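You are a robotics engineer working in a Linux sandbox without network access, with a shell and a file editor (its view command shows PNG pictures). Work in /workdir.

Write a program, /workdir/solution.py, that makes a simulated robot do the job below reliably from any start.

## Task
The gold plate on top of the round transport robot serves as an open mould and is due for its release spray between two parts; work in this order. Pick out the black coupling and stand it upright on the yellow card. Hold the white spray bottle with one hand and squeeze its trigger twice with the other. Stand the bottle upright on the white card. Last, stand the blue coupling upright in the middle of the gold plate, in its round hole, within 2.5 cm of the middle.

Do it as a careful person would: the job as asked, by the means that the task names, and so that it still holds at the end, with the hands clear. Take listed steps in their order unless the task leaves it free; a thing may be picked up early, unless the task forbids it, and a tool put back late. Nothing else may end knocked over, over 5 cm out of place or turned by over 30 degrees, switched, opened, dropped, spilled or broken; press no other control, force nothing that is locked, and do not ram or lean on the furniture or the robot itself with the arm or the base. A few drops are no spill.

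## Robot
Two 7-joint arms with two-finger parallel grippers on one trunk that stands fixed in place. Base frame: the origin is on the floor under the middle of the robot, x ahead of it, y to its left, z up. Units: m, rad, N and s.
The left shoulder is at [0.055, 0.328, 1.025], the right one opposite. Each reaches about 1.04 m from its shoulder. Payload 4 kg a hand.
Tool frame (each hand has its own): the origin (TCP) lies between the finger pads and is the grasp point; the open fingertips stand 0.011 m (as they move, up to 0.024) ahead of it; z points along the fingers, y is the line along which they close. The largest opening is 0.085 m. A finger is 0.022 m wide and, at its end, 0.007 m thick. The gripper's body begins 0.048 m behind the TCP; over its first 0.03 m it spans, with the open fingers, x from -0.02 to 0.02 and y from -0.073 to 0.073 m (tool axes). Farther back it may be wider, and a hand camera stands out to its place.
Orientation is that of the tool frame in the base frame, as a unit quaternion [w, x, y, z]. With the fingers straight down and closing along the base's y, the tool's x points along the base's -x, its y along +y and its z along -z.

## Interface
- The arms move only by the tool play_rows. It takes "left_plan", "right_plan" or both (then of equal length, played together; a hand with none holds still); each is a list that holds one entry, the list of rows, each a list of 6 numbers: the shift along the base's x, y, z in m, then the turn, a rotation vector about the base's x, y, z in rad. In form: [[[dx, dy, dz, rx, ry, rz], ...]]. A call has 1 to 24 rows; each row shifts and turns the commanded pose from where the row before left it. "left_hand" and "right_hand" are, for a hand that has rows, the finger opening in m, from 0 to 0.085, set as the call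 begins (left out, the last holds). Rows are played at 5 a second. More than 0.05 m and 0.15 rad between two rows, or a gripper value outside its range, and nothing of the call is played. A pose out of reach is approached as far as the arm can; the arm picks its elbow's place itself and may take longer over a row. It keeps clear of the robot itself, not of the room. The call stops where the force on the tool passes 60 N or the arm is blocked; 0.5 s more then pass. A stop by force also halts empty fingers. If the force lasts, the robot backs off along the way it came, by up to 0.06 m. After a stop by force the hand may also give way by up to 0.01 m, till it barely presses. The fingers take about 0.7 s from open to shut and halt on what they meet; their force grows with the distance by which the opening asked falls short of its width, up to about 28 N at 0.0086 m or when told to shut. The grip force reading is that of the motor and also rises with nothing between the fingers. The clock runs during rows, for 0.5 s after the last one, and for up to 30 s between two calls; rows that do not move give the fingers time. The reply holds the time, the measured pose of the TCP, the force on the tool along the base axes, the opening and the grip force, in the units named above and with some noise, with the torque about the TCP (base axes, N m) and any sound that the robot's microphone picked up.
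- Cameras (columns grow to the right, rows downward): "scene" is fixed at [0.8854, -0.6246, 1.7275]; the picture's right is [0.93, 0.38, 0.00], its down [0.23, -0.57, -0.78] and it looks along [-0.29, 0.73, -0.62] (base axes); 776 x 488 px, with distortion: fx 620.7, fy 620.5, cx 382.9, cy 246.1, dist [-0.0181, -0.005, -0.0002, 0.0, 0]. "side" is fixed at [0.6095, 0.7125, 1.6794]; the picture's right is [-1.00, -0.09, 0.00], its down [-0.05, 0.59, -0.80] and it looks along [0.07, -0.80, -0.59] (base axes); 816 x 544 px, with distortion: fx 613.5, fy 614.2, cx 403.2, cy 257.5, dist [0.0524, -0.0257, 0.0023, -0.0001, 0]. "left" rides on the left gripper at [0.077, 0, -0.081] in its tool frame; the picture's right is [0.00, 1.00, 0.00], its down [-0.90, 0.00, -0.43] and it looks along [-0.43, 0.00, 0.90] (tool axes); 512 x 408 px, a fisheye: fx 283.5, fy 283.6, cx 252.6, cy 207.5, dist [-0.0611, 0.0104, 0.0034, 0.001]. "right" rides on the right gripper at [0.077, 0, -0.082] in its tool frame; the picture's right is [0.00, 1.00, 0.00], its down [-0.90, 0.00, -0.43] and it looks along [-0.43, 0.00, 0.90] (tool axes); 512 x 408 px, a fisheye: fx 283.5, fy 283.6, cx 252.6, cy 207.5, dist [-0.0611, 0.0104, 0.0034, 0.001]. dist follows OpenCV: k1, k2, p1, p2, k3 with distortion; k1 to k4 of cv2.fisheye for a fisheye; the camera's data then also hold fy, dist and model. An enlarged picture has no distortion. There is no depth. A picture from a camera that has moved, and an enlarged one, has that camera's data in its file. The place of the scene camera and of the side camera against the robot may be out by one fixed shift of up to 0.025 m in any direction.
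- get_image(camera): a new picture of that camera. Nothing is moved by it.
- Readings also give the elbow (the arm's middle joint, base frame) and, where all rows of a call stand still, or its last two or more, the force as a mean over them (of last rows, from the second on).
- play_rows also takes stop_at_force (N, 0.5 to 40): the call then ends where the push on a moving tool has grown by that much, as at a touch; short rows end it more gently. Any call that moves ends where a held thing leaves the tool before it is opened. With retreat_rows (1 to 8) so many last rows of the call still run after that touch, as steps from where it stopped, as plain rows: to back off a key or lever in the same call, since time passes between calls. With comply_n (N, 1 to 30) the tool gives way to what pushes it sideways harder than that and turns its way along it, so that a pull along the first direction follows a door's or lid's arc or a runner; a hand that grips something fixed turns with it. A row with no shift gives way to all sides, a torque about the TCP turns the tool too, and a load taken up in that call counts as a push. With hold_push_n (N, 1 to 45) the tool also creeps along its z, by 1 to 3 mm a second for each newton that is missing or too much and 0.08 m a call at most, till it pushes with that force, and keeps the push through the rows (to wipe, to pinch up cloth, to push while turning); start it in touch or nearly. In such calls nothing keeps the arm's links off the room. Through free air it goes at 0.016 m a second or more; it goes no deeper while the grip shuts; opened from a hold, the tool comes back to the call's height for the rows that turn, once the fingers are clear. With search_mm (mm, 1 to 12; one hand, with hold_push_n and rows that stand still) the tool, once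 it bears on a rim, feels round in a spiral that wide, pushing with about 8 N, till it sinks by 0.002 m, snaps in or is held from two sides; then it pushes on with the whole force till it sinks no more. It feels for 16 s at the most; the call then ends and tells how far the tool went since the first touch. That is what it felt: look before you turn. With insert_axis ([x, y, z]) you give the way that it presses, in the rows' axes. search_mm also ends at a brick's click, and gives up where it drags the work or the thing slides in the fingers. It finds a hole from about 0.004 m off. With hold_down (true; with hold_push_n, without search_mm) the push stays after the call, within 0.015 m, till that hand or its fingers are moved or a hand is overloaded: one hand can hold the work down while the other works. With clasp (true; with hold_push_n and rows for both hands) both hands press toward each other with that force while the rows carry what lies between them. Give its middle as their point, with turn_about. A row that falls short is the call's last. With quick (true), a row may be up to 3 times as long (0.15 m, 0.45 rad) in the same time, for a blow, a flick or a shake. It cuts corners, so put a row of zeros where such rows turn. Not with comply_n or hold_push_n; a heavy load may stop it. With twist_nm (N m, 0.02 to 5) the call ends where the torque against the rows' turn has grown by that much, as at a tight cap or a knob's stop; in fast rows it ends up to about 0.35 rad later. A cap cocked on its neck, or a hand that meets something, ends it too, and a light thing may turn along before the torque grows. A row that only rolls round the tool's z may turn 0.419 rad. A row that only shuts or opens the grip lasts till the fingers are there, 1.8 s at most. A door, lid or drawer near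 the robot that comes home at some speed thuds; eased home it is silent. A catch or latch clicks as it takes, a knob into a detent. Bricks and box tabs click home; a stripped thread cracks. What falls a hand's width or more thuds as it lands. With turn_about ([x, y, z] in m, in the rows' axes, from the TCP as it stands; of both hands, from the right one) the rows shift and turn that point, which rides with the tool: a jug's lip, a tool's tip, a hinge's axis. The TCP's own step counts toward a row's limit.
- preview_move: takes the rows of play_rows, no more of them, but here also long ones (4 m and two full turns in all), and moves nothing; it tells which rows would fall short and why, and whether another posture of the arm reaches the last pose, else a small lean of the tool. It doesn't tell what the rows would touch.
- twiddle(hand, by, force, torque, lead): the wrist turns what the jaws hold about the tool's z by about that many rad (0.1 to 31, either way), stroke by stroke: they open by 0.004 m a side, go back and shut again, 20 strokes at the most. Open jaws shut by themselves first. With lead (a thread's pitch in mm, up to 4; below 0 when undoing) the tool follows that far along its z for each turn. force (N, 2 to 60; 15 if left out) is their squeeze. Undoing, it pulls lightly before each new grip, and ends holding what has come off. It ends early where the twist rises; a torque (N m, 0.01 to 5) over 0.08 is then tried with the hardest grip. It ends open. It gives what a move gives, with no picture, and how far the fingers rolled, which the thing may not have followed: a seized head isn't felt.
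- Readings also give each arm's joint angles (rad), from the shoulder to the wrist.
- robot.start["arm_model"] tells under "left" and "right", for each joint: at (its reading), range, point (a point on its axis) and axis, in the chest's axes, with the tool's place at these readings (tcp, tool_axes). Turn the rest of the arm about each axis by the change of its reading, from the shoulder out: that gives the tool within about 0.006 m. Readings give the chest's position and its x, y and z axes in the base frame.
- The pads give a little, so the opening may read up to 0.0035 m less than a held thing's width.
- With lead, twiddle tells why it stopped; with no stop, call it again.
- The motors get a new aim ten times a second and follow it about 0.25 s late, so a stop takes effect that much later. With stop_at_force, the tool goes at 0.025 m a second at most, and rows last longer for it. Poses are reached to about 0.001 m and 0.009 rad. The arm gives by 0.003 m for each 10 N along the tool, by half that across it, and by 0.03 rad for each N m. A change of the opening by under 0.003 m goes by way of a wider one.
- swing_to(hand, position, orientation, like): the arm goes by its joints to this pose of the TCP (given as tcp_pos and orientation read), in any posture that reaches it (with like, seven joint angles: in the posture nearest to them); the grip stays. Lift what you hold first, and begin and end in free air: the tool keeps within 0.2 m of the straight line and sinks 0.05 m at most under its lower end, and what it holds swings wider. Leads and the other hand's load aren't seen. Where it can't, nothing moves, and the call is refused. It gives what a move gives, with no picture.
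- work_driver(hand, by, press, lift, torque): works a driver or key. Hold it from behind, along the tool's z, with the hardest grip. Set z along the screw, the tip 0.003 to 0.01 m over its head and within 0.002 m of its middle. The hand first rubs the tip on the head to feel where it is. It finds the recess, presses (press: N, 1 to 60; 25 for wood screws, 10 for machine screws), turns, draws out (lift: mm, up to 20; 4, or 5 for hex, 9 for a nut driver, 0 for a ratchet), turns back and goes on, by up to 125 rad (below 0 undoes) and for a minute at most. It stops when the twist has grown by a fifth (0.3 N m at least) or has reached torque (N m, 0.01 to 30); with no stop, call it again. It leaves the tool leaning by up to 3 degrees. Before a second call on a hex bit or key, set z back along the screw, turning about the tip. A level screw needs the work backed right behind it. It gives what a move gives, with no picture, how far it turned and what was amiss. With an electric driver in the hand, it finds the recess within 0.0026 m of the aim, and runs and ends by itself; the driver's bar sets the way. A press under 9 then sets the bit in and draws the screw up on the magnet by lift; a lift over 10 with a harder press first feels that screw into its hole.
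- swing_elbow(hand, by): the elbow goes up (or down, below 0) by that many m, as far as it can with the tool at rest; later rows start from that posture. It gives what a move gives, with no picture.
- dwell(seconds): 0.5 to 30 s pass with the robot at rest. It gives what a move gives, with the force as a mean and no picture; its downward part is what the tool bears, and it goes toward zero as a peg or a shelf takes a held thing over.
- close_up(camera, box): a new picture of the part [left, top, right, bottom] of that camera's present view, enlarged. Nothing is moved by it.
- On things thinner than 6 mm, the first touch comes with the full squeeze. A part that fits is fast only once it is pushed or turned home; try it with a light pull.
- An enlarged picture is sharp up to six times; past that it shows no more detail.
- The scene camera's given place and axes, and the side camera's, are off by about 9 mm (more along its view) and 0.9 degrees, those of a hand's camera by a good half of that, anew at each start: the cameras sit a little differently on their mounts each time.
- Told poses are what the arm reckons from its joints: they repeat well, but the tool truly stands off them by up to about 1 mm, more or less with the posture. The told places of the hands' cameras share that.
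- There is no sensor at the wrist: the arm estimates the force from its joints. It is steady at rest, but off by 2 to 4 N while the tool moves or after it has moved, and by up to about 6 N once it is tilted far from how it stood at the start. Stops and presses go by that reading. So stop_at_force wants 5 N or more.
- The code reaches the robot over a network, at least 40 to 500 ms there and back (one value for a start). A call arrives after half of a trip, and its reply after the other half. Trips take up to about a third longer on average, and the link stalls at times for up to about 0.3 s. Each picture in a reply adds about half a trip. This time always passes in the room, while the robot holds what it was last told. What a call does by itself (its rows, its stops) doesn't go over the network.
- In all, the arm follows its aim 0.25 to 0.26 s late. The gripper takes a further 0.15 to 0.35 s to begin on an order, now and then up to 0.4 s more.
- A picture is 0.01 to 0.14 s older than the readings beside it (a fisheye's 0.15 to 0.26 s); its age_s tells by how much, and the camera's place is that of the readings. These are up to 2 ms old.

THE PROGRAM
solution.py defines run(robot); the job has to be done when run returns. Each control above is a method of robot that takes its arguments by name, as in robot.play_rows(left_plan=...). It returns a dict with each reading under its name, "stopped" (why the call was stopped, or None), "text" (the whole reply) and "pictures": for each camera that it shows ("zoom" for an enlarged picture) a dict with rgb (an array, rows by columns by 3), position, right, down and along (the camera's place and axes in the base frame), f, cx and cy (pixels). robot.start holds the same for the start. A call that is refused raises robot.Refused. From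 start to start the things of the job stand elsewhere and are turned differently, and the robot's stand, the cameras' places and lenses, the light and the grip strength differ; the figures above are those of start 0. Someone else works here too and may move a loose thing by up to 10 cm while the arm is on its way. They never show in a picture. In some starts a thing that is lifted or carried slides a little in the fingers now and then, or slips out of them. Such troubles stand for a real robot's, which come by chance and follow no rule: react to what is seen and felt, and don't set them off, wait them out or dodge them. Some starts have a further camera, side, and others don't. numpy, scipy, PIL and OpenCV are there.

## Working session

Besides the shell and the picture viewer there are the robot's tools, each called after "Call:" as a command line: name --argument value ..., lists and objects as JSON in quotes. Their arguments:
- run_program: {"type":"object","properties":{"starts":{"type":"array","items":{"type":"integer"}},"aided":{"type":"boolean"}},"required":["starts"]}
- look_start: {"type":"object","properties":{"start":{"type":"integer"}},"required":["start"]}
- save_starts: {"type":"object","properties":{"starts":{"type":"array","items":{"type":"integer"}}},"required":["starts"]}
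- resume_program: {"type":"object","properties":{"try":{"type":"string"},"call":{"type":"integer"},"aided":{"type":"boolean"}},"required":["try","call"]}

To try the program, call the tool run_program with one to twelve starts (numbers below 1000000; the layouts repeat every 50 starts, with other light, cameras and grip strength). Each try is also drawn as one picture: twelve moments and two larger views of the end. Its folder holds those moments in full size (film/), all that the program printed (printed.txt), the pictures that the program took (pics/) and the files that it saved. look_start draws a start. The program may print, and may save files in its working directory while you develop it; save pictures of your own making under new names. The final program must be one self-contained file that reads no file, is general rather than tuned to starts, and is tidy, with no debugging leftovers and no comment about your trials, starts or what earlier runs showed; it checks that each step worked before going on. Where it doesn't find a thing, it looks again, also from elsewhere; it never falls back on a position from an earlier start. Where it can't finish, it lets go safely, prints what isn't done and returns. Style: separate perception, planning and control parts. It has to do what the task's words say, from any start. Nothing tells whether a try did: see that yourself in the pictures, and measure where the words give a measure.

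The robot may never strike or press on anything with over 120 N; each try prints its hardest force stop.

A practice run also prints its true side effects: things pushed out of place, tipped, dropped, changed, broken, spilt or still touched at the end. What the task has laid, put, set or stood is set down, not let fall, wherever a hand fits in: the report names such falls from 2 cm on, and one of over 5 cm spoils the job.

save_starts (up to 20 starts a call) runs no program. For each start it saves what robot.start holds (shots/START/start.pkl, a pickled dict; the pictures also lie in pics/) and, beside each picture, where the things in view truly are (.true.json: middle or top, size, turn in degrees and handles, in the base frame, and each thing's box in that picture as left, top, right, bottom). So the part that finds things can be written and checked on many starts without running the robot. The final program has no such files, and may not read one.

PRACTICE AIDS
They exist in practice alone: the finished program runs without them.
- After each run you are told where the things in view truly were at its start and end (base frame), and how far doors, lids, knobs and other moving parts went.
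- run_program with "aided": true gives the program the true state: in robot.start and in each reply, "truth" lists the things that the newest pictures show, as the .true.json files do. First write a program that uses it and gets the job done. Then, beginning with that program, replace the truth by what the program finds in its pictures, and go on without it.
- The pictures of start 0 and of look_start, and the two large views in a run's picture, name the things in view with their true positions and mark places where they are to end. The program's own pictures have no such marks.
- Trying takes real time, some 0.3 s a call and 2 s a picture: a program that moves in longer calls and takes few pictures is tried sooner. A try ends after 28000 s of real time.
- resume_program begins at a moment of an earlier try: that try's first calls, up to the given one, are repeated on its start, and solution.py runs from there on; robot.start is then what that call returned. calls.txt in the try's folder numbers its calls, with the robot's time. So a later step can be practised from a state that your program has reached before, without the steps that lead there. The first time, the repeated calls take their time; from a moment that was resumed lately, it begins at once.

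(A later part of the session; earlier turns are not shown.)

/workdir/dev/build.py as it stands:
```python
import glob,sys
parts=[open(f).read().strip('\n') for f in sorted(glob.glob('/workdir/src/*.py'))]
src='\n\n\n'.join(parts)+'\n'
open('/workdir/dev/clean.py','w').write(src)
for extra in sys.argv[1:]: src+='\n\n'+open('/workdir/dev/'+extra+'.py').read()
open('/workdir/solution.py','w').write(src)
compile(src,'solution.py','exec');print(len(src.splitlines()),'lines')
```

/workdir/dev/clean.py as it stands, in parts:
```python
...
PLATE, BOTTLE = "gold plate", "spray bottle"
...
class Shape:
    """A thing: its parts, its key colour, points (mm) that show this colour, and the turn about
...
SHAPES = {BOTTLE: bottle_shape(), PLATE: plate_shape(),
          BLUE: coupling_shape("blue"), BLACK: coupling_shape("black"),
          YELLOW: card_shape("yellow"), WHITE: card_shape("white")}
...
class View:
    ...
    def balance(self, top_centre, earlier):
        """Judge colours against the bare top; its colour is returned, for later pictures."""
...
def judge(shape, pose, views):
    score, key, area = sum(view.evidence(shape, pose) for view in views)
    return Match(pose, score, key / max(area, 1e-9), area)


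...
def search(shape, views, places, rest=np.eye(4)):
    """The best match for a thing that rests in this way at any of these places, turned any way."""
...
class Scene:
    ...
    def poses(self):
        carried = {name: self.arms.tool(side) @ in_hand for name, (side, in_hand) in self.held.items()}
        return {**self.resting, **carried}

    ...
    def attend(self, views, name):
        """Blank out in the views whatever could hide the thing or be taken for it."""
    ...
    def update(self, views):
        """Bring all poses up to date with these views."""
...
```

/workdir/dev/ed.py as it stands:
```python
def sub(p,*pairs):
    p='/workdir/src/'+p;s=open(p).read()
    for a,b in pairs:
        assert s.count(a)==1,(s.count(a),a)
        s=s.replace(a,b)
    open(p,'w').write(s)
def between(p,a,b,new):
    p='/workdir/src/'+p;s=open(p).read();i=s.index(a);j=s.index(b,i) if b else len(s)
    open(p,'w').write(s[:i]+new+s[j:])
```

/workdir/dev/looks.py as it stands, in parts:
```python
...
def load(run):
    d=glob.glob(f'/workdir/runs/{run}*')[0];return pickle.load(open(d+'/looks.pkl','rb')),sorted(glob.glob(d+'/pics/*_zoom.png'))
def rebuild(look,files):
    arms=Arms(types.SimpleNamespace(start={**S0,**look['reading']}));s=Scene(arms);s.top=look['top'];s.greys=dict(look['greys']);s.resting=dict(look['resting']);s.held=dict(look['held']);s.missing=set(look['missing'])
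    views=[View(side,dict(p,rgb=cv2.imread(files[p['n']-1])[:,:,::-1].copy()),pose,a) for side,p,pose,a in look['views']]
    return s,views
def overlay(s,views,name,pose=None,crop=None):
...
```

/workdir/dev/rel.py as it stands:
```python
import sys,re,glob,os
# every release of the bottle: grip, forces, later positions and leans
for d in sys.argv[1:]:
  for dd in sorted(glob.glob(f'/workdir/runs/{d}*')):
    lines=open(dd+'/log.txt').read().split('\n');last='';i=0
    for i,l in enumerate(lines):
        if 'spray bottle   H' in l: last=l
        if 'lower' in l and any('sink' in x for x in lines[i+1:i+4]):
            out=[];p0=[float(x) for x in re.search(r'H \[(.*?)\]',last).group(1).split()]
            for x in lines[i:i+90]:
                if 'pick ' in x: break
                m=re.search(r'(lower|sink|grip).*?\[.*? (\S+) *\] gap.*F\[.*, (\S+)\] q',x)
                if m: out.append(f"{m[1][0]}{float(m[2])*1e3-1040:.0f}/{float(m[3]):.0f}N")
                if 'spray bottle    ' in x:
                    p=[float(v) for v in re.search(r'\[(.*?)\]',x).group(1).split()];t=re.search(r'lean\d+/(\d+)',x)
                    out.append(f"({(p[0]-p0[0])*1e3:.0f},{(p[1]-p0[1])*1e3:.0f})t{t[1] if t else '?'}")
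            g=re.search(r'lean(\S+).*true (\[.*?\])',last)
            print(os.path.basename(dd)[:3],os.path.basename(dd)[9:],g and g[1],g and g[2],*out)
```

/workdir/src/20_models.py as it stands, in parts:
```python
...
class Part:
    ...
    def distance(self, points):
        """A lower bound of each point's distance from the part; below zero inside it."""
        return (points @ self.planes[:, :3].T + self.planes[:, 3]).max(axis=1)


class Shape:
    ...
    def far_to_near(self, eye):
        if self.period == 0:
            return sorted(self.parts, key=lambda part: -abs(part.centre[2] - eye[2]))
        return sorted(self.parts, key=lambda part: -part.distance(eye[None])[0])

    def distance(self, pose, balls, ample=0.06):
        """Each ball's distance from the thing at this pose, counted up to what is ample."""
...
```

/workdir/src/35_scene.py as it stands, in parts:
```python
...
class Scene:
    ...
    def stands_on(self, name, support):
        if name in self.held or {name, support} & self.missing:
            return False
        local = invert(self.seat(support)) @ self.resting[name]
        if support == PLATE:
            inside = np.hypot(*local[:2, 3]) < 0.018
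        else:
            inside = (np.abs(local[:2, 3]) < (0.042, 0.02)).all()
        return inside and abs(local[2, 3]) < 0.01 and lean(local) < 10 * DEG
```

View /workdir/dev/a.png

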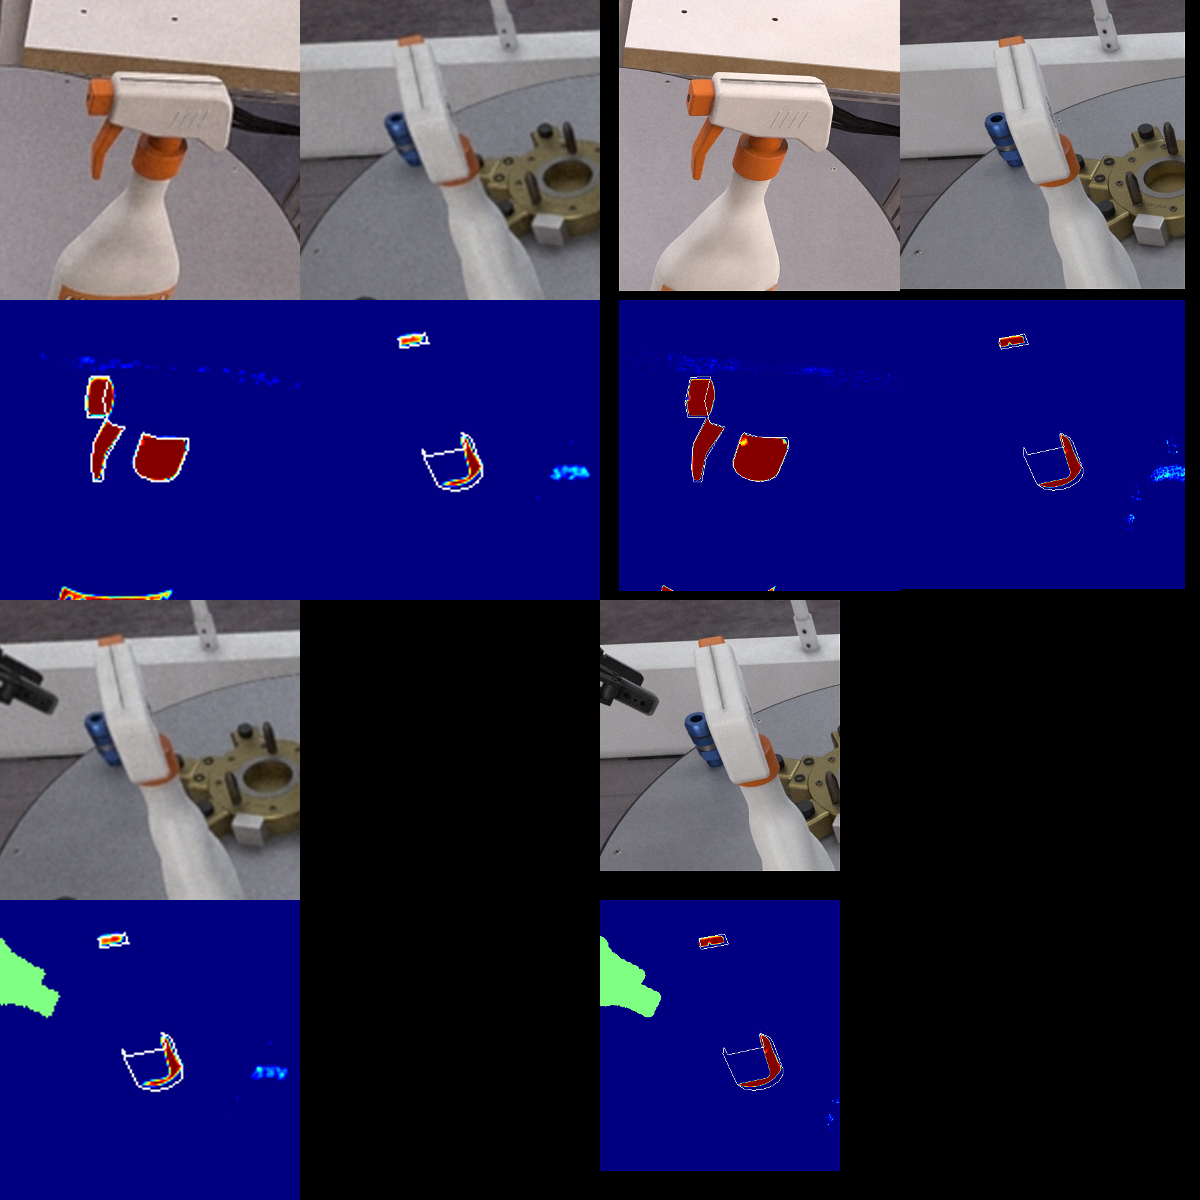

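```bash
cd /workdir && cat > dev/o1.py <<'EOF'
__name__='x';exec(open('/workdir/dev/looks.py').read())
old=Shape.far_to_near
def new(self,eye):
    if self.period==0: return old(self,eye)
    return sorted(self.parts,key=lambda p:-cdist(p.points,eye[None]).min())
R={BOTTLE:[],PLATE:[]}
for dd in sys.argv[1:]:
    L,F=load(dd)
    for l in L[1:]:
        if l['kind']=='examine': continue
        s,views=rebuild(l,F)
        for v in views: v.balance(s.top,s.greys.get(v.side))
        for n in R:
            s.attend(views,n)
            for v in views:
                r=[]
                for f in (old,new):
                    Shape.far_to_near=f;m=judge(SHAPES[n],s.poses()[n],[v]);r+=[m.agreement]
                if m.seen>3e-4: R[n].append(r)
for n,r in R.items():
    r=np.array(r);d=r[:,1]-r[:,0];print(n,len(r),r.mean(0),'gain pct',np.percentile(d,[0,2,10,50,90,98,100]),'low',(r<0).sum(0))
EOF
(python3 dev/o1.py 030_start12 030_start21 030_start16 > /tmp/a1 2>&1 &); python3 dev/o1.py 030_start17 030_start20 030_start18; sleep 5; cat /tmp/a1
```

```text
spray bottle 185 [0.418 0.456] gain pct [-0.363 -0.063 -0.015  0.     0.184  0.517  0.744] low [28 23]
gold plate 152 [0.621 0.673] gain pct [-0.121 -0.098 -0.055  0.005  0.213  0.237  0.339] low [0 0]
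spray bottle 161 [0.423 0.451] gain pct [-0.068 -0.046  0.     0.     0.042  0.351  0.493] low [17 12]
gold plate 126 [0.625 0.666] gain pct [-0.132 -0.097 -0.071  0.004  0.168  0.23   0.494] low [2 1]
```

```bash
cd /workdir && cat > dev/e3.py <<'EOF'
from ed import *
sub('20_models.py',('key=lambda part: -part.distance(eye[None])[0])','key=lambda part: -cdist(part.points, eye[None]).min())'))
EOF
PYTHONPATH=dev python3 dev/e3.py && python3 dev/build.py && cat > dev/o2.py <<'EOF'
__name__='x';exec(open('/workdir/dev/looks.py').read())
ims=[]
for dd in sys.argv[1:]:
    L,F=load(dd)
    for i,l in enumerate(L):
        if l['kind']!='update' or i==0: continue
        s,views=rebuild(l,F);s.update(views);s.attend(views,BOTTLE);tot=judge(SHAPES[BOTTLE],s.poses()[BOTTLE],views)
        if tot.agreement<.42 and tot.seen>2e-4:
            v=min(views,key=lambda v:(lambda m:m.agreement*m.seen)(judge(SHAPES[BOTTLE],s.poses()[BOTTLE],[v])))
            print(dd,i,BOTTLE in s.held,f'{tot.agreement:.2f} {tot.seen*1e4:.0f}',BOTTLE in s.missing);ims.append(overlay(s,[v],BOTTLE,crop=.08))
cv2.imwrite('/workdir/dev/a.png',np.hstack(ims[:6]))
EOF
python3 dev/o2.py 030_start17 030_start20 030_start18 030_start12 030_start21
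```

```text
2029 lines
030_start17 13 True 0.17 14 False
030_start17 35 False 0.30 8 False
030_start17 37 False -0.01 6 True
030_start17 38 False 0.38 27 False
030_start12 4 False 0.42 23 False
030_start12 8 True 0.27 14 False
030_start21 1 False 0.36 19 False
030_start21 3 False 0.38 18 False
030_start21 4 False 0.38 36 False
030_start21 9 False 0.37 41 False
030_start21 25 False 0.37 9 False
030_start21 27 False 0.39 14 False
030_start21 28 False 0.40 23 False
```

View /workdir/dev/a.png

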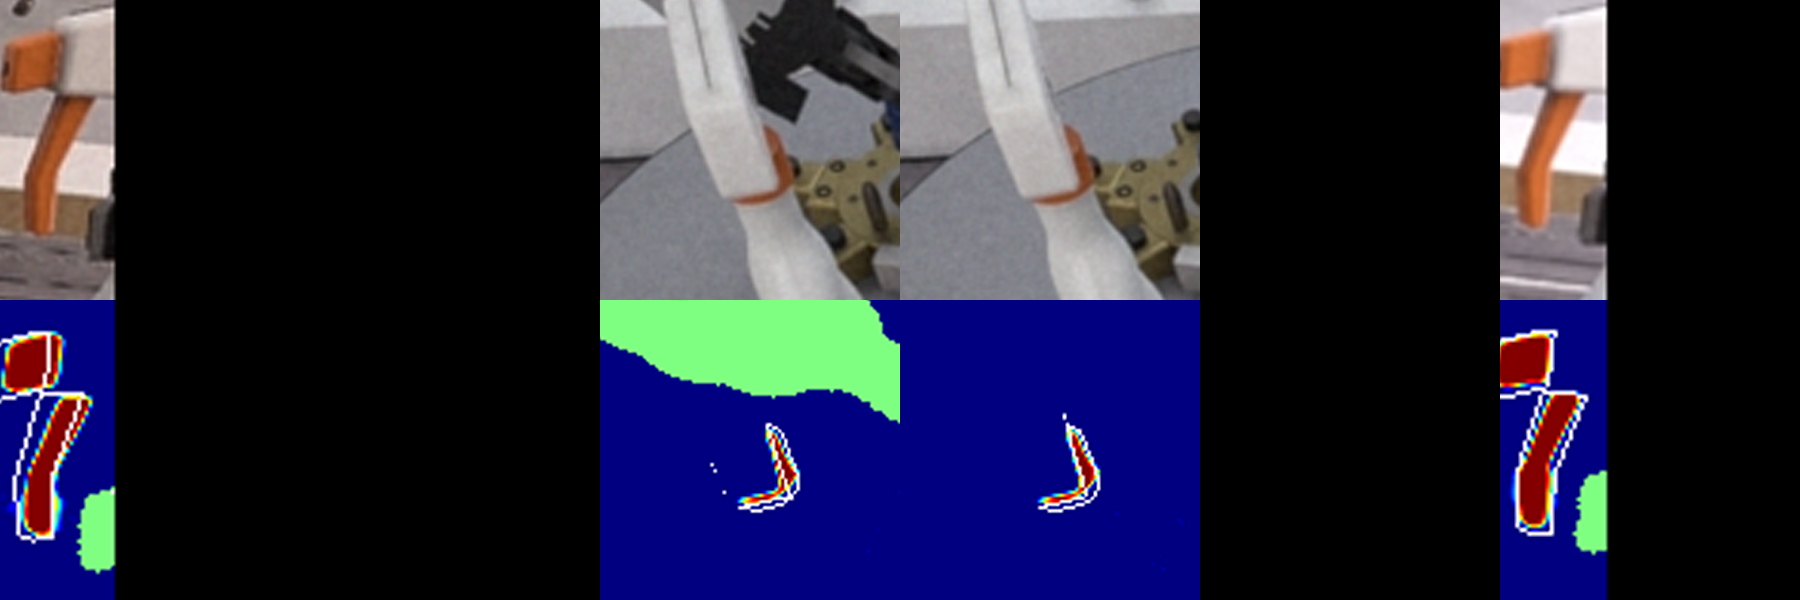

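```bash
cd /workdir && sed -i 's/< (0.042, 0.02)/< (0.038, 0.018)/' src/35_scene.py && python3 dev/build.py && python3 dev/mock.py 0 12 b && python3 dev/build.py spy few
```

```text
2029 lines
0 11s T220 sw31 sig0.039 lim0.30 tilt4 room6 elb1.30   ('left', array([ 0.22,  0.97,  0.03,  0.71,  1.32, -0.46, -1.32]))
12 5s T147 sw15 sig0.035 lim0.30 tilt2 room20 elb1.35   ('left', array([ 0.72,  0.13, -0.06,  1.64, -0.9 ,  0.34,  0.51]))
2116 lines
```

Call:
run_program --starts '[17,21,24,25,26,28,29,30]' --aided true

```text
start 17: the program ran to its end; ended at 312 s after 192 calls; force stops 0; side effects: none; picture: runs/031_start17/film.png
truly, at the start (base frame, m): black coupling middle [0.737, 0.148, 1.075], turned -45.0 degrees; index card middle [0.466, 0.146, 1.041], turned -48.0 degrees; spray bottle middle [0.757, -0.244, 1.175], turned -44.0 degrees; spray bottle trigger middle [0.731, -0.218, 1.265], turned to -0.0 degrees (shut 0.0, open 20.0); index card middle [0.546, 0.024, 1.041], turned -103.0 degrees; blue coupling middle [0.675, 0.345, 1.067], turned 106.0 degrees; large tool plate middle [0.733, 0.157, 1.07], turned -65.0 degrees
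truly, at the end (base frame, m): black coupling middle [0.466, 0.146, 1.07], turned -54.0 degrees; index card middle [0.466, 0.146, 1.041], turned -49.0 degrees; spray bottle middle [0.542, 0.023, 1.177], turned -127.0 degrees; spray bottle trigger middle [0.564, 0.053, 1.267], turned to -0.0 degrees (shut 0.0, open 20.0); index card middle [0.546, 0.024, 1.041], turned -103.0 degrees; blue coupling middle [0.736, 0.148, 1.075], turned 121.0 degrees; large tool plate middle [0.733, 0.157, 1.07], turned -65.0 degrees
truly, parts that move: spray bottle trigger turns from 0 (shut) to 20 (open) degrees: -0 at the start, -0 to 20 on the way, -0 at the end; transport robot power switch turns from 0 (shut) to 90 (open) degrees: 90 at the start, 90 to 90 on the way, 90 at the end; transport robot stop button slides from 0 (shut) to 8 (open) mm: 0 at the start, 0 to 0 on the way, 0 at the end
undone [] regrasps 0 clicks 2 pics 76 cpu35

start 21: the program ran to its end; ended at 450 s after 283 calls; force stops 0; side effects: none; picture: runs/031_start21/film.png
truly, at the start (base frame, m): black coupling middle [0.616, 0.005, 1.075], turned 0.0 degrees; index card middle [0.42, -0.082, 1.041], turned 90.0 degrees; spray bottle middle [0.843, -0.15, 1.175], turned -105.0 degrees; spray bottle trigger middle [0.852, -0.114, 1.265], turned to -0.0 degrees (shut 0.0, open 20.0); index card middle [0.464, -0.208, 1.041], turned 173.0 degrees; blue coupling middle [0.486, 0.21, 1.067], turned 153.0 degrees; large tool plate middle [0.607, 0.008, 1.07], turned -20.0 degrees; load booking button middle [0.387, 0.276, 0.835], slid to -0.0 (shut 0.0, open 0.004); transport robot power switch middle [0.438, 0.327, 0.835], turned to 90.0 degrees (shut 0.0, open 90.0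)
truly, at the end (base frame, m): black coupling middle [0.422, -0.083, 1.07], turned 0.0 degrees; index card middle [0.42, -0.082, 1.041], turned 90.0 degrees; spray bottle middle [0.462, -0.212, 1.177], turned -161.0 degrees; spray bottle trigger middle [0.496, -0.2, 1.267], turned to -0.0 degrees (shut 0.0, open 20.0); index card middle [0.464, -0.208, 1.041], turned 173.0 degrees; blue coupling middle [0.617, 0.006, 1.075], turned 140.0 degrees; large tool plate middle [0.607, 0.008, 1.07], turned -20.0 degrees
truly, parts that move: spray bottle trigger turns from 0 (shut) to 20 (open) degrees: -0 at the start, -0 to 18.3 on the way, -0 at the end; load booking button slides from 0 (shut) to 4 (open) mm: -0 at the start, -0 to -0 on the way, -0 at the end; transport robot power switch turns from 0 (shut) to 90 (open) degrees: 90 at the start, 90 to 90 on the way, 90 at the end; transport robot stop button slides from 0 (shut) to 8 (open) mm: 0 at the start, 0 to 0 on the way, 0 at the end
Setback: the left arm did not arrive: stopped (left hand): the held thing left the tool; the commanded pose is now the measured one.
Setback: the blue coupling slipped out of the fingers.
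undone [] regrasps 0 clicks 2 pics 112 cpu87

start 24: the program ran to its end; ended at 807 s after 355 calls; force stops 0; side effects: none; picture: runs/031_start24/film.png
truly, at the start (base frame, m): black coupling middle [0.76, 0.013, 1.075], turned -45.0 degrees; index card middle [0.537, 0.209, 1.041], turned -178.0 degrees; spray bottle middle [0.888, -0.119, 1.175], turned 58.0 degrees; spray bottle trigger middle [0.869, -0.15, 1.265], turned to -0.0 degrees (shut 0.0, open 20.0); index card middle [0.617, -0.182, 1.041], turned 82.0 degrees; blue coupling middle [0.734, 0.272, 1.067], turned -77.0 degrees; large tool plate middle [0.756, 0.022, 1.07], turned -65.0 degrees
truly, at the end (base frame, m): black coupling middle [0.538, 0.211, 1.07], turned -45.0 degrees; index card middle [0.537, 0.209, 1.041], turned -178.0 degrees; spray bottle middle [0.619, -0.189, 1.177], turned 110.0 degrees; spray bottle trigger middle [0.632, -0.223, 1.267], turned to -0.0 degrees (shut 0.0, open 20.0); index card middle [0.617, -0.182, 1.041], turned 82.0 degrees; blue coupling middle [0.76, 0.014, 1.075], turned 52.0 degrees; large tool plate middle [0.756, 0.022, 1.07], turned -65.0 degrees
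truly, parts that move: spray bottle trigger turns from 0 (shut) to 20 (open) degrees: -0 at the start, -0 to 20 on the way, -0 at the end; transport robot stop button slides from 0 (shut) to 8 (open) mm: 0 at the start, 0 to 0 on the way, 0 at the end
Setback: the left arm did not arrive: stopped (left hand): the held thing left the tool; the commanded pose is now the measured one.
Setback: the left arm did not arrive: stopped (left hand): the held thing left the tool; the commanded pose is now the measured one.
Setback: the right arm did not arrive: stopped (right hand): the held thing left the tool; the commanded pose is now the measured one.
undone [] regrasps 0 clicks 2 pics 140 cpu107

start 25: the program ran to its end; ended at 335 s after 189 calls; force stops 0; side effects: none; picture: runs/031_start25/film.png
truly, at the start (base frame, m): black coupling middle [0.674, 0.015, 1.075], turned -45.0 degrees; index card middle [0.474, 0.092, 1.041], turned 45.0 degrees; spray bottle middle [0.747, -0.268, 1.175], turned 27.0 degrees; spray bottle trigger middle [0.714, -0.285, 1.265], turned to -0.0 degrees (shut 0.0, open 20.0); index card middle [0.516, -0.163, 1.041], turned -45.0 degrees; blue coupling middle [0.799, 0.228, 1.067], turned 17.0 degrees; large tool plate middle [0.67, 0.023, 1.07], turned -65.0 degrees
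truly, at the end (base frame, m): black coupling middle [0.475, 0.094, 1.07], turned -48.0 degrees; index card middle [0.474, 0.092, 1.041], turned 45.0 degrees; spray bottle middle [0.521, -0.16, 1.177], turned 134.0 degrees; spray bottle trigger middle [0.546, -0.187, 1.267], turned to -0.0 degrees (shut 0.0, open 20.0); index card middle [0.516, -0.163, 1.041], turned -45.0 degrees; blue coupling middle [0.674, 0.015, 1.075], turned 32.0 degrees; large tool plate middle [0.67, 0.023, 1.07], turned -65.0 degrees
truly, parts that move: spray bottle trigger turns from 0 (shut) to 20 (open) degrees: -0 at the start, -0 to 19.1 on the way, -0 at the end; transport robot stop button slides from 0 (shut) to 8 (open) mm: 0 at the start, 0 to 0 on the way, 0 at the end
undone [] regrasps 0 clicks 2 pics 70 cpu34

start 26: the program ran to its end; ended at 597 s after 320 calls; force stops 0; side effects: none; picture: runs/031_start26/film.png
truly, at the start (base frame, m): black coupling middle [0.725, 0.048, 1.075], turned -45.0 degrees; index card middle [0.525, 0.125, 1.041], turned 45.0 degrees; spray bottle middle [0.873, -0.205, 1.175], turned -123.0 degrees; spray bottle trigger middle [0.893, -0.175, 1.265], turned to -0.0 degrees (shut 0.0, open 20.0); index card middle [0.675, -0.194, 1.041], turned 130.0 degrees; blue coupling middle [0.795, 0.257, 1.067], turned -88.0 degrees; large tool plate middle [0.721, 0.057, 1.07], turned -65.0 degrees
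truly, at the end (base frame, m): black coupling middle [0.526, 0.123, 1.07], turned -1.0 degrees; index card middle [0.525, 0.125, 1.041], turned 45.0 degrees; spray bottle middle [0.681, -0.199, 1.177], turned 119.0 degrees; spray bottle trigger middle [0.698, -0.231, 1.267], turned to -0.0 degrees (shut 0.0, open 20.0); index card middle [0.675, -0.194, 1.041], turned 130.0 degrees; blue coupling middle [0.725, 0.05, 1.075], turned -86.0 degrees; large tool plate middle [0.721, 0.057, 1.07], turned -65.0 degrees
truly, parts that move: spray bottle trigger turns from 0 (shut) to 20 (open) degrees: -0 at the start, -0 to 18.5 on the way, -0 at the end; transport robot power switch turns from 0 (shut) to 90 (open) degrees: 90 at the start, 90 to 90 on the way, 90 at the end; load booking button slides from 0 (shut) to 4 (open) mm: -0 at the start, -0 to -0 on the way, -0 at the end; transport robot stop button slides from 0 (shut) to 8 (open) mm: 0 at the start, 0 to 0 on the way, 0 at the end
Setback: the black coupling slipped out of the fingers.
Setback: the left arm did not arrive: stopped (left hand): the held thing left the tool; the commanded pose is now the measured one.
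undone [] regrasps 0 clicks 2 pics 120 cpu108

start 28: the program ran to its end; ended at 353 s after 186 calls; force stops 0; side effects: none; picture: runs/031_start28/film.png
truly, at the start (base frame, m): black coupling middle [0.798, 0.21, 1.075], turned -45.0 degrees; index card middle [0.598, 0.287, 1.041], turned 45.0 degrees; spray bottle middle [0.742, -0.225, 1.175], turned 62.0 degrees; spray bottle trigger middle [0.725, -0.257, 1.265], turned to -0.0 degrees (shut 0.0, open 20.0); index card middle [0.634, -0.076, 1.041], turned -19.0 degrees; blue coupling middle [0.692, 0.389, 1.067], turned 51.0 degrees; large tool plate middle [0.794, 0.219, 1.07], turned -65.0 degrees
truly, at the end (base frame, m): black coupling middle [0.596, 0.287, 1.07], turned -49.0 degrees; index card middle [0.598, 0.287, 1.041], turned 45.0 degrees; spray bottle middle [0.635, -0.078, 1.177], turned 179.0 degrees; spray bottle trigger middle [0.672, -0.079, 1.267], turned to -0.0 degrees (shut 0.0, open 20.0); index card middle [0.634, -0.076, 1.041], turned -19.0 degrees; blue coupling middle [0.797, 0.209, 1.075], turned 76.0 degrees; large tool plate middle [0.794, 0.219, 1.07], turned -65.0 degrees
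truly, parts that move: spray bottle trigger turns from 0 (shut) to 20 (open) degrees: -0 at the start, -0 to 20 on the way, -0 at the end; transport robot stop button slides from 0 (shut) to 8 (open) mm: 0 at the start, 0 to 0 on the way, 0 at the end; load booking button slides from 0 (shut) to 4 (open) mm: -0 at the start, -0 to -0 on the way, -0 at the end; transport robot power switch turns from 0 (shut) to 90 (open) degrees: 90 at the start, 90 to 90 on the way, 90 at the end
undone [] regrasps 0 clicks 2 pics 72 cpu30

start 29: the program ran to its end; ended at 268 s after 181 calls; force stops 0; side effects: none; picture: runs/031_start29/film.png
truly, at the start (base frame, m): black coupling middle [0.723, 0.205, 1.075], turned -45.0 degrees; index card middle [0.489, 0.083, 1.041], turned -59.0 degrees; spray bottle middle [0.666, -0.062, 1.175], turned 116.0 degrees; spray bottle trigger middle [0.682, -0.095, 1.265], turned to -0.0 degrees (shut 0.0, open 20.0); index card middle [0.502, -0.062, 1.041], turned -43.0 degrees; blue coupling middle [0.536, 0.178, 1.067], turned -122.0 degrees; large tool plate middle [0.719, 0.214, 1.07], turned -65.0 degrees
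truly, at the end (base frame, m): black coupling middle [0.488, 0.084, 1.07], turned -36.0 degrees; index card middle [0.489, 0.083, 1.041], turned -59.0 degrees; spray bottle middle [0.504, -0.065, 1.177], turned 144.0 degrees; spray bottle trigger middle [0.534, -0.087, 1.267], turned to -0.0 degrees (shut 0.0, open 20.0); index card middle [0.502, -0.062, 1.041], turned -43.0 degrees; blue coupling middle [0.724, 0.206, 1.075], turned -88.0 degrees; large tool plate middle [0.719, 0.214, 1.07], turned -65.0 degrees
truly, parts that move: spray bottle trigger turns from 0 (shut) to 20 (open) degrees: -0 at the start, -0 to 20 on the way, -0 at the end; load booking button slides from 0 (shut) to 4 (open) mm: -0 at the start, -0 to -0 on the way, -0 at the end; transport robot power switch turns from 0 (shut) to 90 (open) degrees: 90 at the start, 90 to 90 on the way, 90 at the end; transport robot stop button slides from 0 (shut) to 8 (open) mm: 0 at the start, 0 to 0 on the way, 0 at the end
Setback: the black coupling slipped out of the fingers.
undone [] regrasps 0 clicks 2 pics 70 cpu30

start 30: the program ran to its end; ended at 393 s after 247 calls; force stops 0; side effects: none; picture: runs/031_start30/film.png
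truly, at the start (base frame, m): black coupling middle [0.793, 0.052, 1.075], turned -45.0 degrees; index card middle [0.595, 0.183, 1.041], turned -63.0 degrees; spray bottle middle [0.734, -0.222, 1.175], turned 68.0 degrees; spray bottle trigger middle [0.721, -0.255, 1.265], turned to -0.0 degrees (shut 0.0, open 20.0); index card middle [0.498, 0.006, 1.041], turned -30.0 degrees; blue coupling middle [0.732, 0.359, 1.067], turned -172.0 degrees; large tool plate middle [0.789, 0.06, 1.07], turned -65.0 degrees
truly, at the end (base frame, m): black coupling middle [0.595, 0.184, 1.07], turned -47.0 degrees; index card middle [0.595, 0.183, 1.041], turned -63.0 degrees; spray bottle middle [0.499, 0.001, 1.177], turned 157.0 degrees; spray bottle trigger middle [0.533, -0.013, 1.267], turned to -0.0 degrees (shut 0.0, open 20.0); index card middle [0.498, 0.006, 1.041], turned -30.0 degrees; blue coupling middle [0.793, 0.051, 1.075], turned -157.0 degrees; large tool plate middle [0.789, 0.06, 1.07], turned -65.0 degrees
truly, parts that move: spray bottle trigger turns from 0 (shut) to 20 (open) degrees: -0 at the start, -0 to 20 on the way, -0 at the end; transport robot stop button slides from 0 (shut) to 8 (open) mm: 0 at the start, 0 to 0 on the way, 0 at the end
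undone [] regrasps 1 clicks 2 pics 96 cpu36
```

```bash
cd /workdir && python3 dev/rel.py 031 | cut -c1-150; cat > dev/slip.py <<'EOF'
import sys,re,glob,os
for d in sys.argv[1:]:
  for dd in sorted(glob.glob(f'/workdir/runs/{d}*')):
    L=open(dd+'/log.txt').read().split('\n')
    for i,l in enumerate(L):
        if 'SETBACK' in l and ('slipped' in l or 'left the tool' in l):
            j=max(k for k in range(i) if ' pick ' in L[k]);pick=L[j]
            g=[re.sub(r' F\[.*','',x) for x in L[j:i] if re.search(r'grip \w+ 0.0 | at | sw ',x)]
            k=next(n for n,x in enumerate(g) if 'grip' in x)
            ex=[x for x in L[i:] if 'examine' in x][:1]
            print(os.path.basename(dd),re.sub(r' +',' ',pick)[:150]);print('     ',re.sub(r' +',' ',' | '.join(g[k:]))[:330]);print('     ',l[:40],re.sub(r' +',' ',ex[0]) if ex else '')
EOF
python3 dev/slip.py 031 030
```

```text
031 17 2/0 [h-78 d16 z192 dip1 roll3] l191/-3N g192/3N s189/4N g188/2N (-23,3)t0 (-23,4)t0 (-23,3)t0
031 17 1/2 [h43 d7 z199 dip4 roll-5] l199/-9N g198/-8N s191/-3N g191/-5N (-5,-2)t0 (-5,-3)t0
031 21 1/0 [h-41 d7 z196 dip2 roll2] l194/-0N g192/4N s190/4N g190/3N (-6,8)t0 (-5,6)t0
031 21 2/2 [h45 d8 z199 dip2 roll-2] l200/0N g200/-0N s191/6N g191/5N (-9,-5)t0 (-9,-5)t0
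031 24 0/0 [h105 d18 z191 dip-1 roll-3] l190/-4N g188/-1N s188/-1N g188/-1N (2,-2)t0 (2,-2)t0
031 24 4/4 [h42 d9 z199 dip6 roll-5] l198/-4N g198/-1N s190/-1N g190/-2N (-17,1)t0 (-17,4)t0
031 25 1/0 [h92 d21 z192 dip-0 roll-3] l190/-5N g189/-0N s189/-0N g189/-1N (-2,0)t0 (-2,0)t0
031 25 0/1 [h42 d12 z197 dip9 roll-4] l197/-4N g198/0N s190/1N g190/-0N (3,5)t0 (3,6)t0
031 26 1/0 [h-22 d15 z196 dip3 roll1] l194/-2N g195/3N s188/2N g187/2N (-5,10)t0 (-3,7)t0
031 26 2/2 [h45 d6 z200 dip2 roll-2] l199/-3N g199/0N s191/1N g191/0N (6,-4)t0 (4,-3)t0
031 28 1/1 [h63 d17 z198 dip1 roll-3] l196/-3N g196/0N s189/2N g190/2N (-11,1)t0 (-10,3)t0
031 28 1/1 [h45 d5 z200 dip2 roll-2] l200/-4N g199/-3N s191/-0N g191/-0N (-7,-1)t0 (-8,-1)t0
031 29 6/5 [h44 d10 z199 dip3 roll-2] l199/-6N g199/-1N s190/-3N g190/-2N (15,-4)t0 (14,-3)t0
031 30 1/0 [h63 d15 z191 dip1 roll-3] l190/-8N g188/-3N s188/-3N g188/-3N (-13,0)t0 (-13,0)t0 (-12,1)t0
031 30 3/2 [h42 d12 z195 dip6 roll-4] l194/-4N g194/0N s189/-0N g189/-0N (-7,-11)t0 (-7,-11)t0
031 30 7/7 [h42 d10 z198 dip8 roll-5] l198/-4N g196/-2N s191/-1N g191/-1N (-19,-26)t0 (-19,-25)t0
031_start21 [ 232.6] pick blue coupling left [0.487 0.21 1.091] h-30 dip50 x0.6 grip[ 0. 0. 51.] c1.3 | park - 1.0s
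      [ 242.1] grip left 0.0 [0.486 0.21 1.091] gap0.0295 f37.0 | [ 243.2] at left [0.486 0.21 1.117] gap0.0264 f36.5
      [ 245.5] !! SETBACK in swing the left ar [ 252.6] examine blue coupling [0.519 0.159 1.054] axis[ 0.83 -0.56 0. ] 0.9s
031_start21 [ 326.4] pick blue coupling left [0.502 0.203 1.062] h-90 dip20 x0.9 grip[-7. -0. 51.] c1.7 | park left [0.496 0.121 1.091] h30 dip70 x-0.3 grip[-7. -
      [ 337.5] grip left 0.0 [0.502 0.203 1.062] gap0.0301 f36.3 | [ 338.7] at left [0.503 0.203 1.087] gap0.017 f1.5
      [ 338.7] !! SETBACK in check_loads the b [ 346.6] examine blue coupling [0.502 0.155 1.054] axis[0.05 1. 0. ] 1.1s
031_start24 [ 387.9] pick blue coupling left [0.734 0.271 1.091] h-30 dip35 x0.8 grip[ 0. 0. 51.] c1.5 | park - 0.5s
      [ 399.9] grip left 0.0 [0.734 0.271 1.091] gap0.0288 f27.9 | [ 401.5] at left [0.734 0.271 1.116] gap0.0288 f27.8
      [ 405.6] !! SETBACK in swing the left ar [ 417.0] examine blue coupling [0.537 0.141 1.054] axis[0.98 0.19 0. ] 1.0s
031_start24 [ 452.4] pick blue coupling left [0.581 0.15 1.069] h11 dip80 x0.2 grip[-14. 0. 45.] c2.8 | park left [0.523 0.075 1.069] h-105 dip80 x0.2 grip[-14. 0
      [ 466.3] grip left 0.0 [0.581 0.15 1.069] gap0.0301 f27.6 | [ 467.9] at left [0.581 0.15 1.094] gap0.0301 f27.6
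      [ 472.5] !! SETBACK in swing the left ar [ 483.1] examine blue coupling [0.521 0.137 1.054] axis[ 0.85 -0.53 0. ] 0.9s
031_start24 [ 626.7] pick blue coupling right [0.472 0.093 1.091] h70 dip35 x0.8 grip[ 0. 0. 51.] c1.5 | park - 1.2s
      [ 641.7] grip right 0.0 [0.471 0.093 1.091] gap0.0294 f28.0 | [ 643.4] at right [0.472 0.093 1.116] gap0.0294 f28.1
      [ 647.2] !! SETBACK in swing the right a [ 658.6] examine blue coupling [0.467 0.088 1.054] axis[-0.02 -1. 0. ] 1.5s
031_start26 [ 40.6] pick black coupling left [0.727 0.048 1.099] h10 dip50 x0.6 grip[ 0. 0. 51.] c4.3 | park - 0.9s
      [ 51.8] grip left 0.0 [0.727 0.049 1.099] gap0.0295 f38.8 | [ 53.3] at left [0.726 0.048 1.143] gap0.0 f30.0
      [  53.3] !! SETBACK in check_loads the b [ 63.7] examine black coupling [0.727 0.047 1.055] axis[-0.62 0.26 0.74] 1.0s
031_start26 [ 378.3] pick blue coupling left [0.796 0.256 1.091] h-30 dip35 x0.8 grip[ 0. 0. 51.] c1.5 | park - 0.5s
      [ 387.9] grip left 0.0 [0.797 0.256 1.091] gap0.0295 f38.9 | [ 389.2] at left [0.796 0.257 1.116] gap0.0295 f39.5 | [ 394.3] sw left [0.571 0.214 1.33 ] gap0.0291 f38.8
      [ 397.4] !! SETBACK in swing the left ar [ 408.5] examine blue coupling [0.667 0.205 1.054] axis[1. 0. 0.] 1.1s
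031_start29 [ 32.3] pick black coupling left [0.724 0.205 1.099] h10 dip50 x0.6 grip[ 0. 0. 51.] c3.7 | park - 0.5s
      [ 41.2] grip left 0.0 [0.723 0.205 1.099] gap0.0296 f44.5 | [ 42.6] at left [0.723 0.205 1.145] gap0.0 f11.7
      [  42.6] !! SETBACK in check_loads the b [ 51.3] examine black coupling [0.724 0.203 1.048] axis[0. 0. 1.] 0.7s
030_start19 [ 185.0] pick blue coupling left [0.817 0.271 1.091] h-30 dip35 x0.8 grip[ 0. 0. 51.] c1.7 | park - 0.6s
      [ 194.4] grip left 0.0 [0.817 0.271 1.092] gap0.0288 f37.0 | [ 195.7] at left [0.817 0.271 1.116] gap0.0165 f3.3
      [ 195.7] !! SETBACK in check_loads the b [ 204.0] examine blue coupling [0.816 0.274 1.04 ] axis[0. 0. 1.] 1.1s
```

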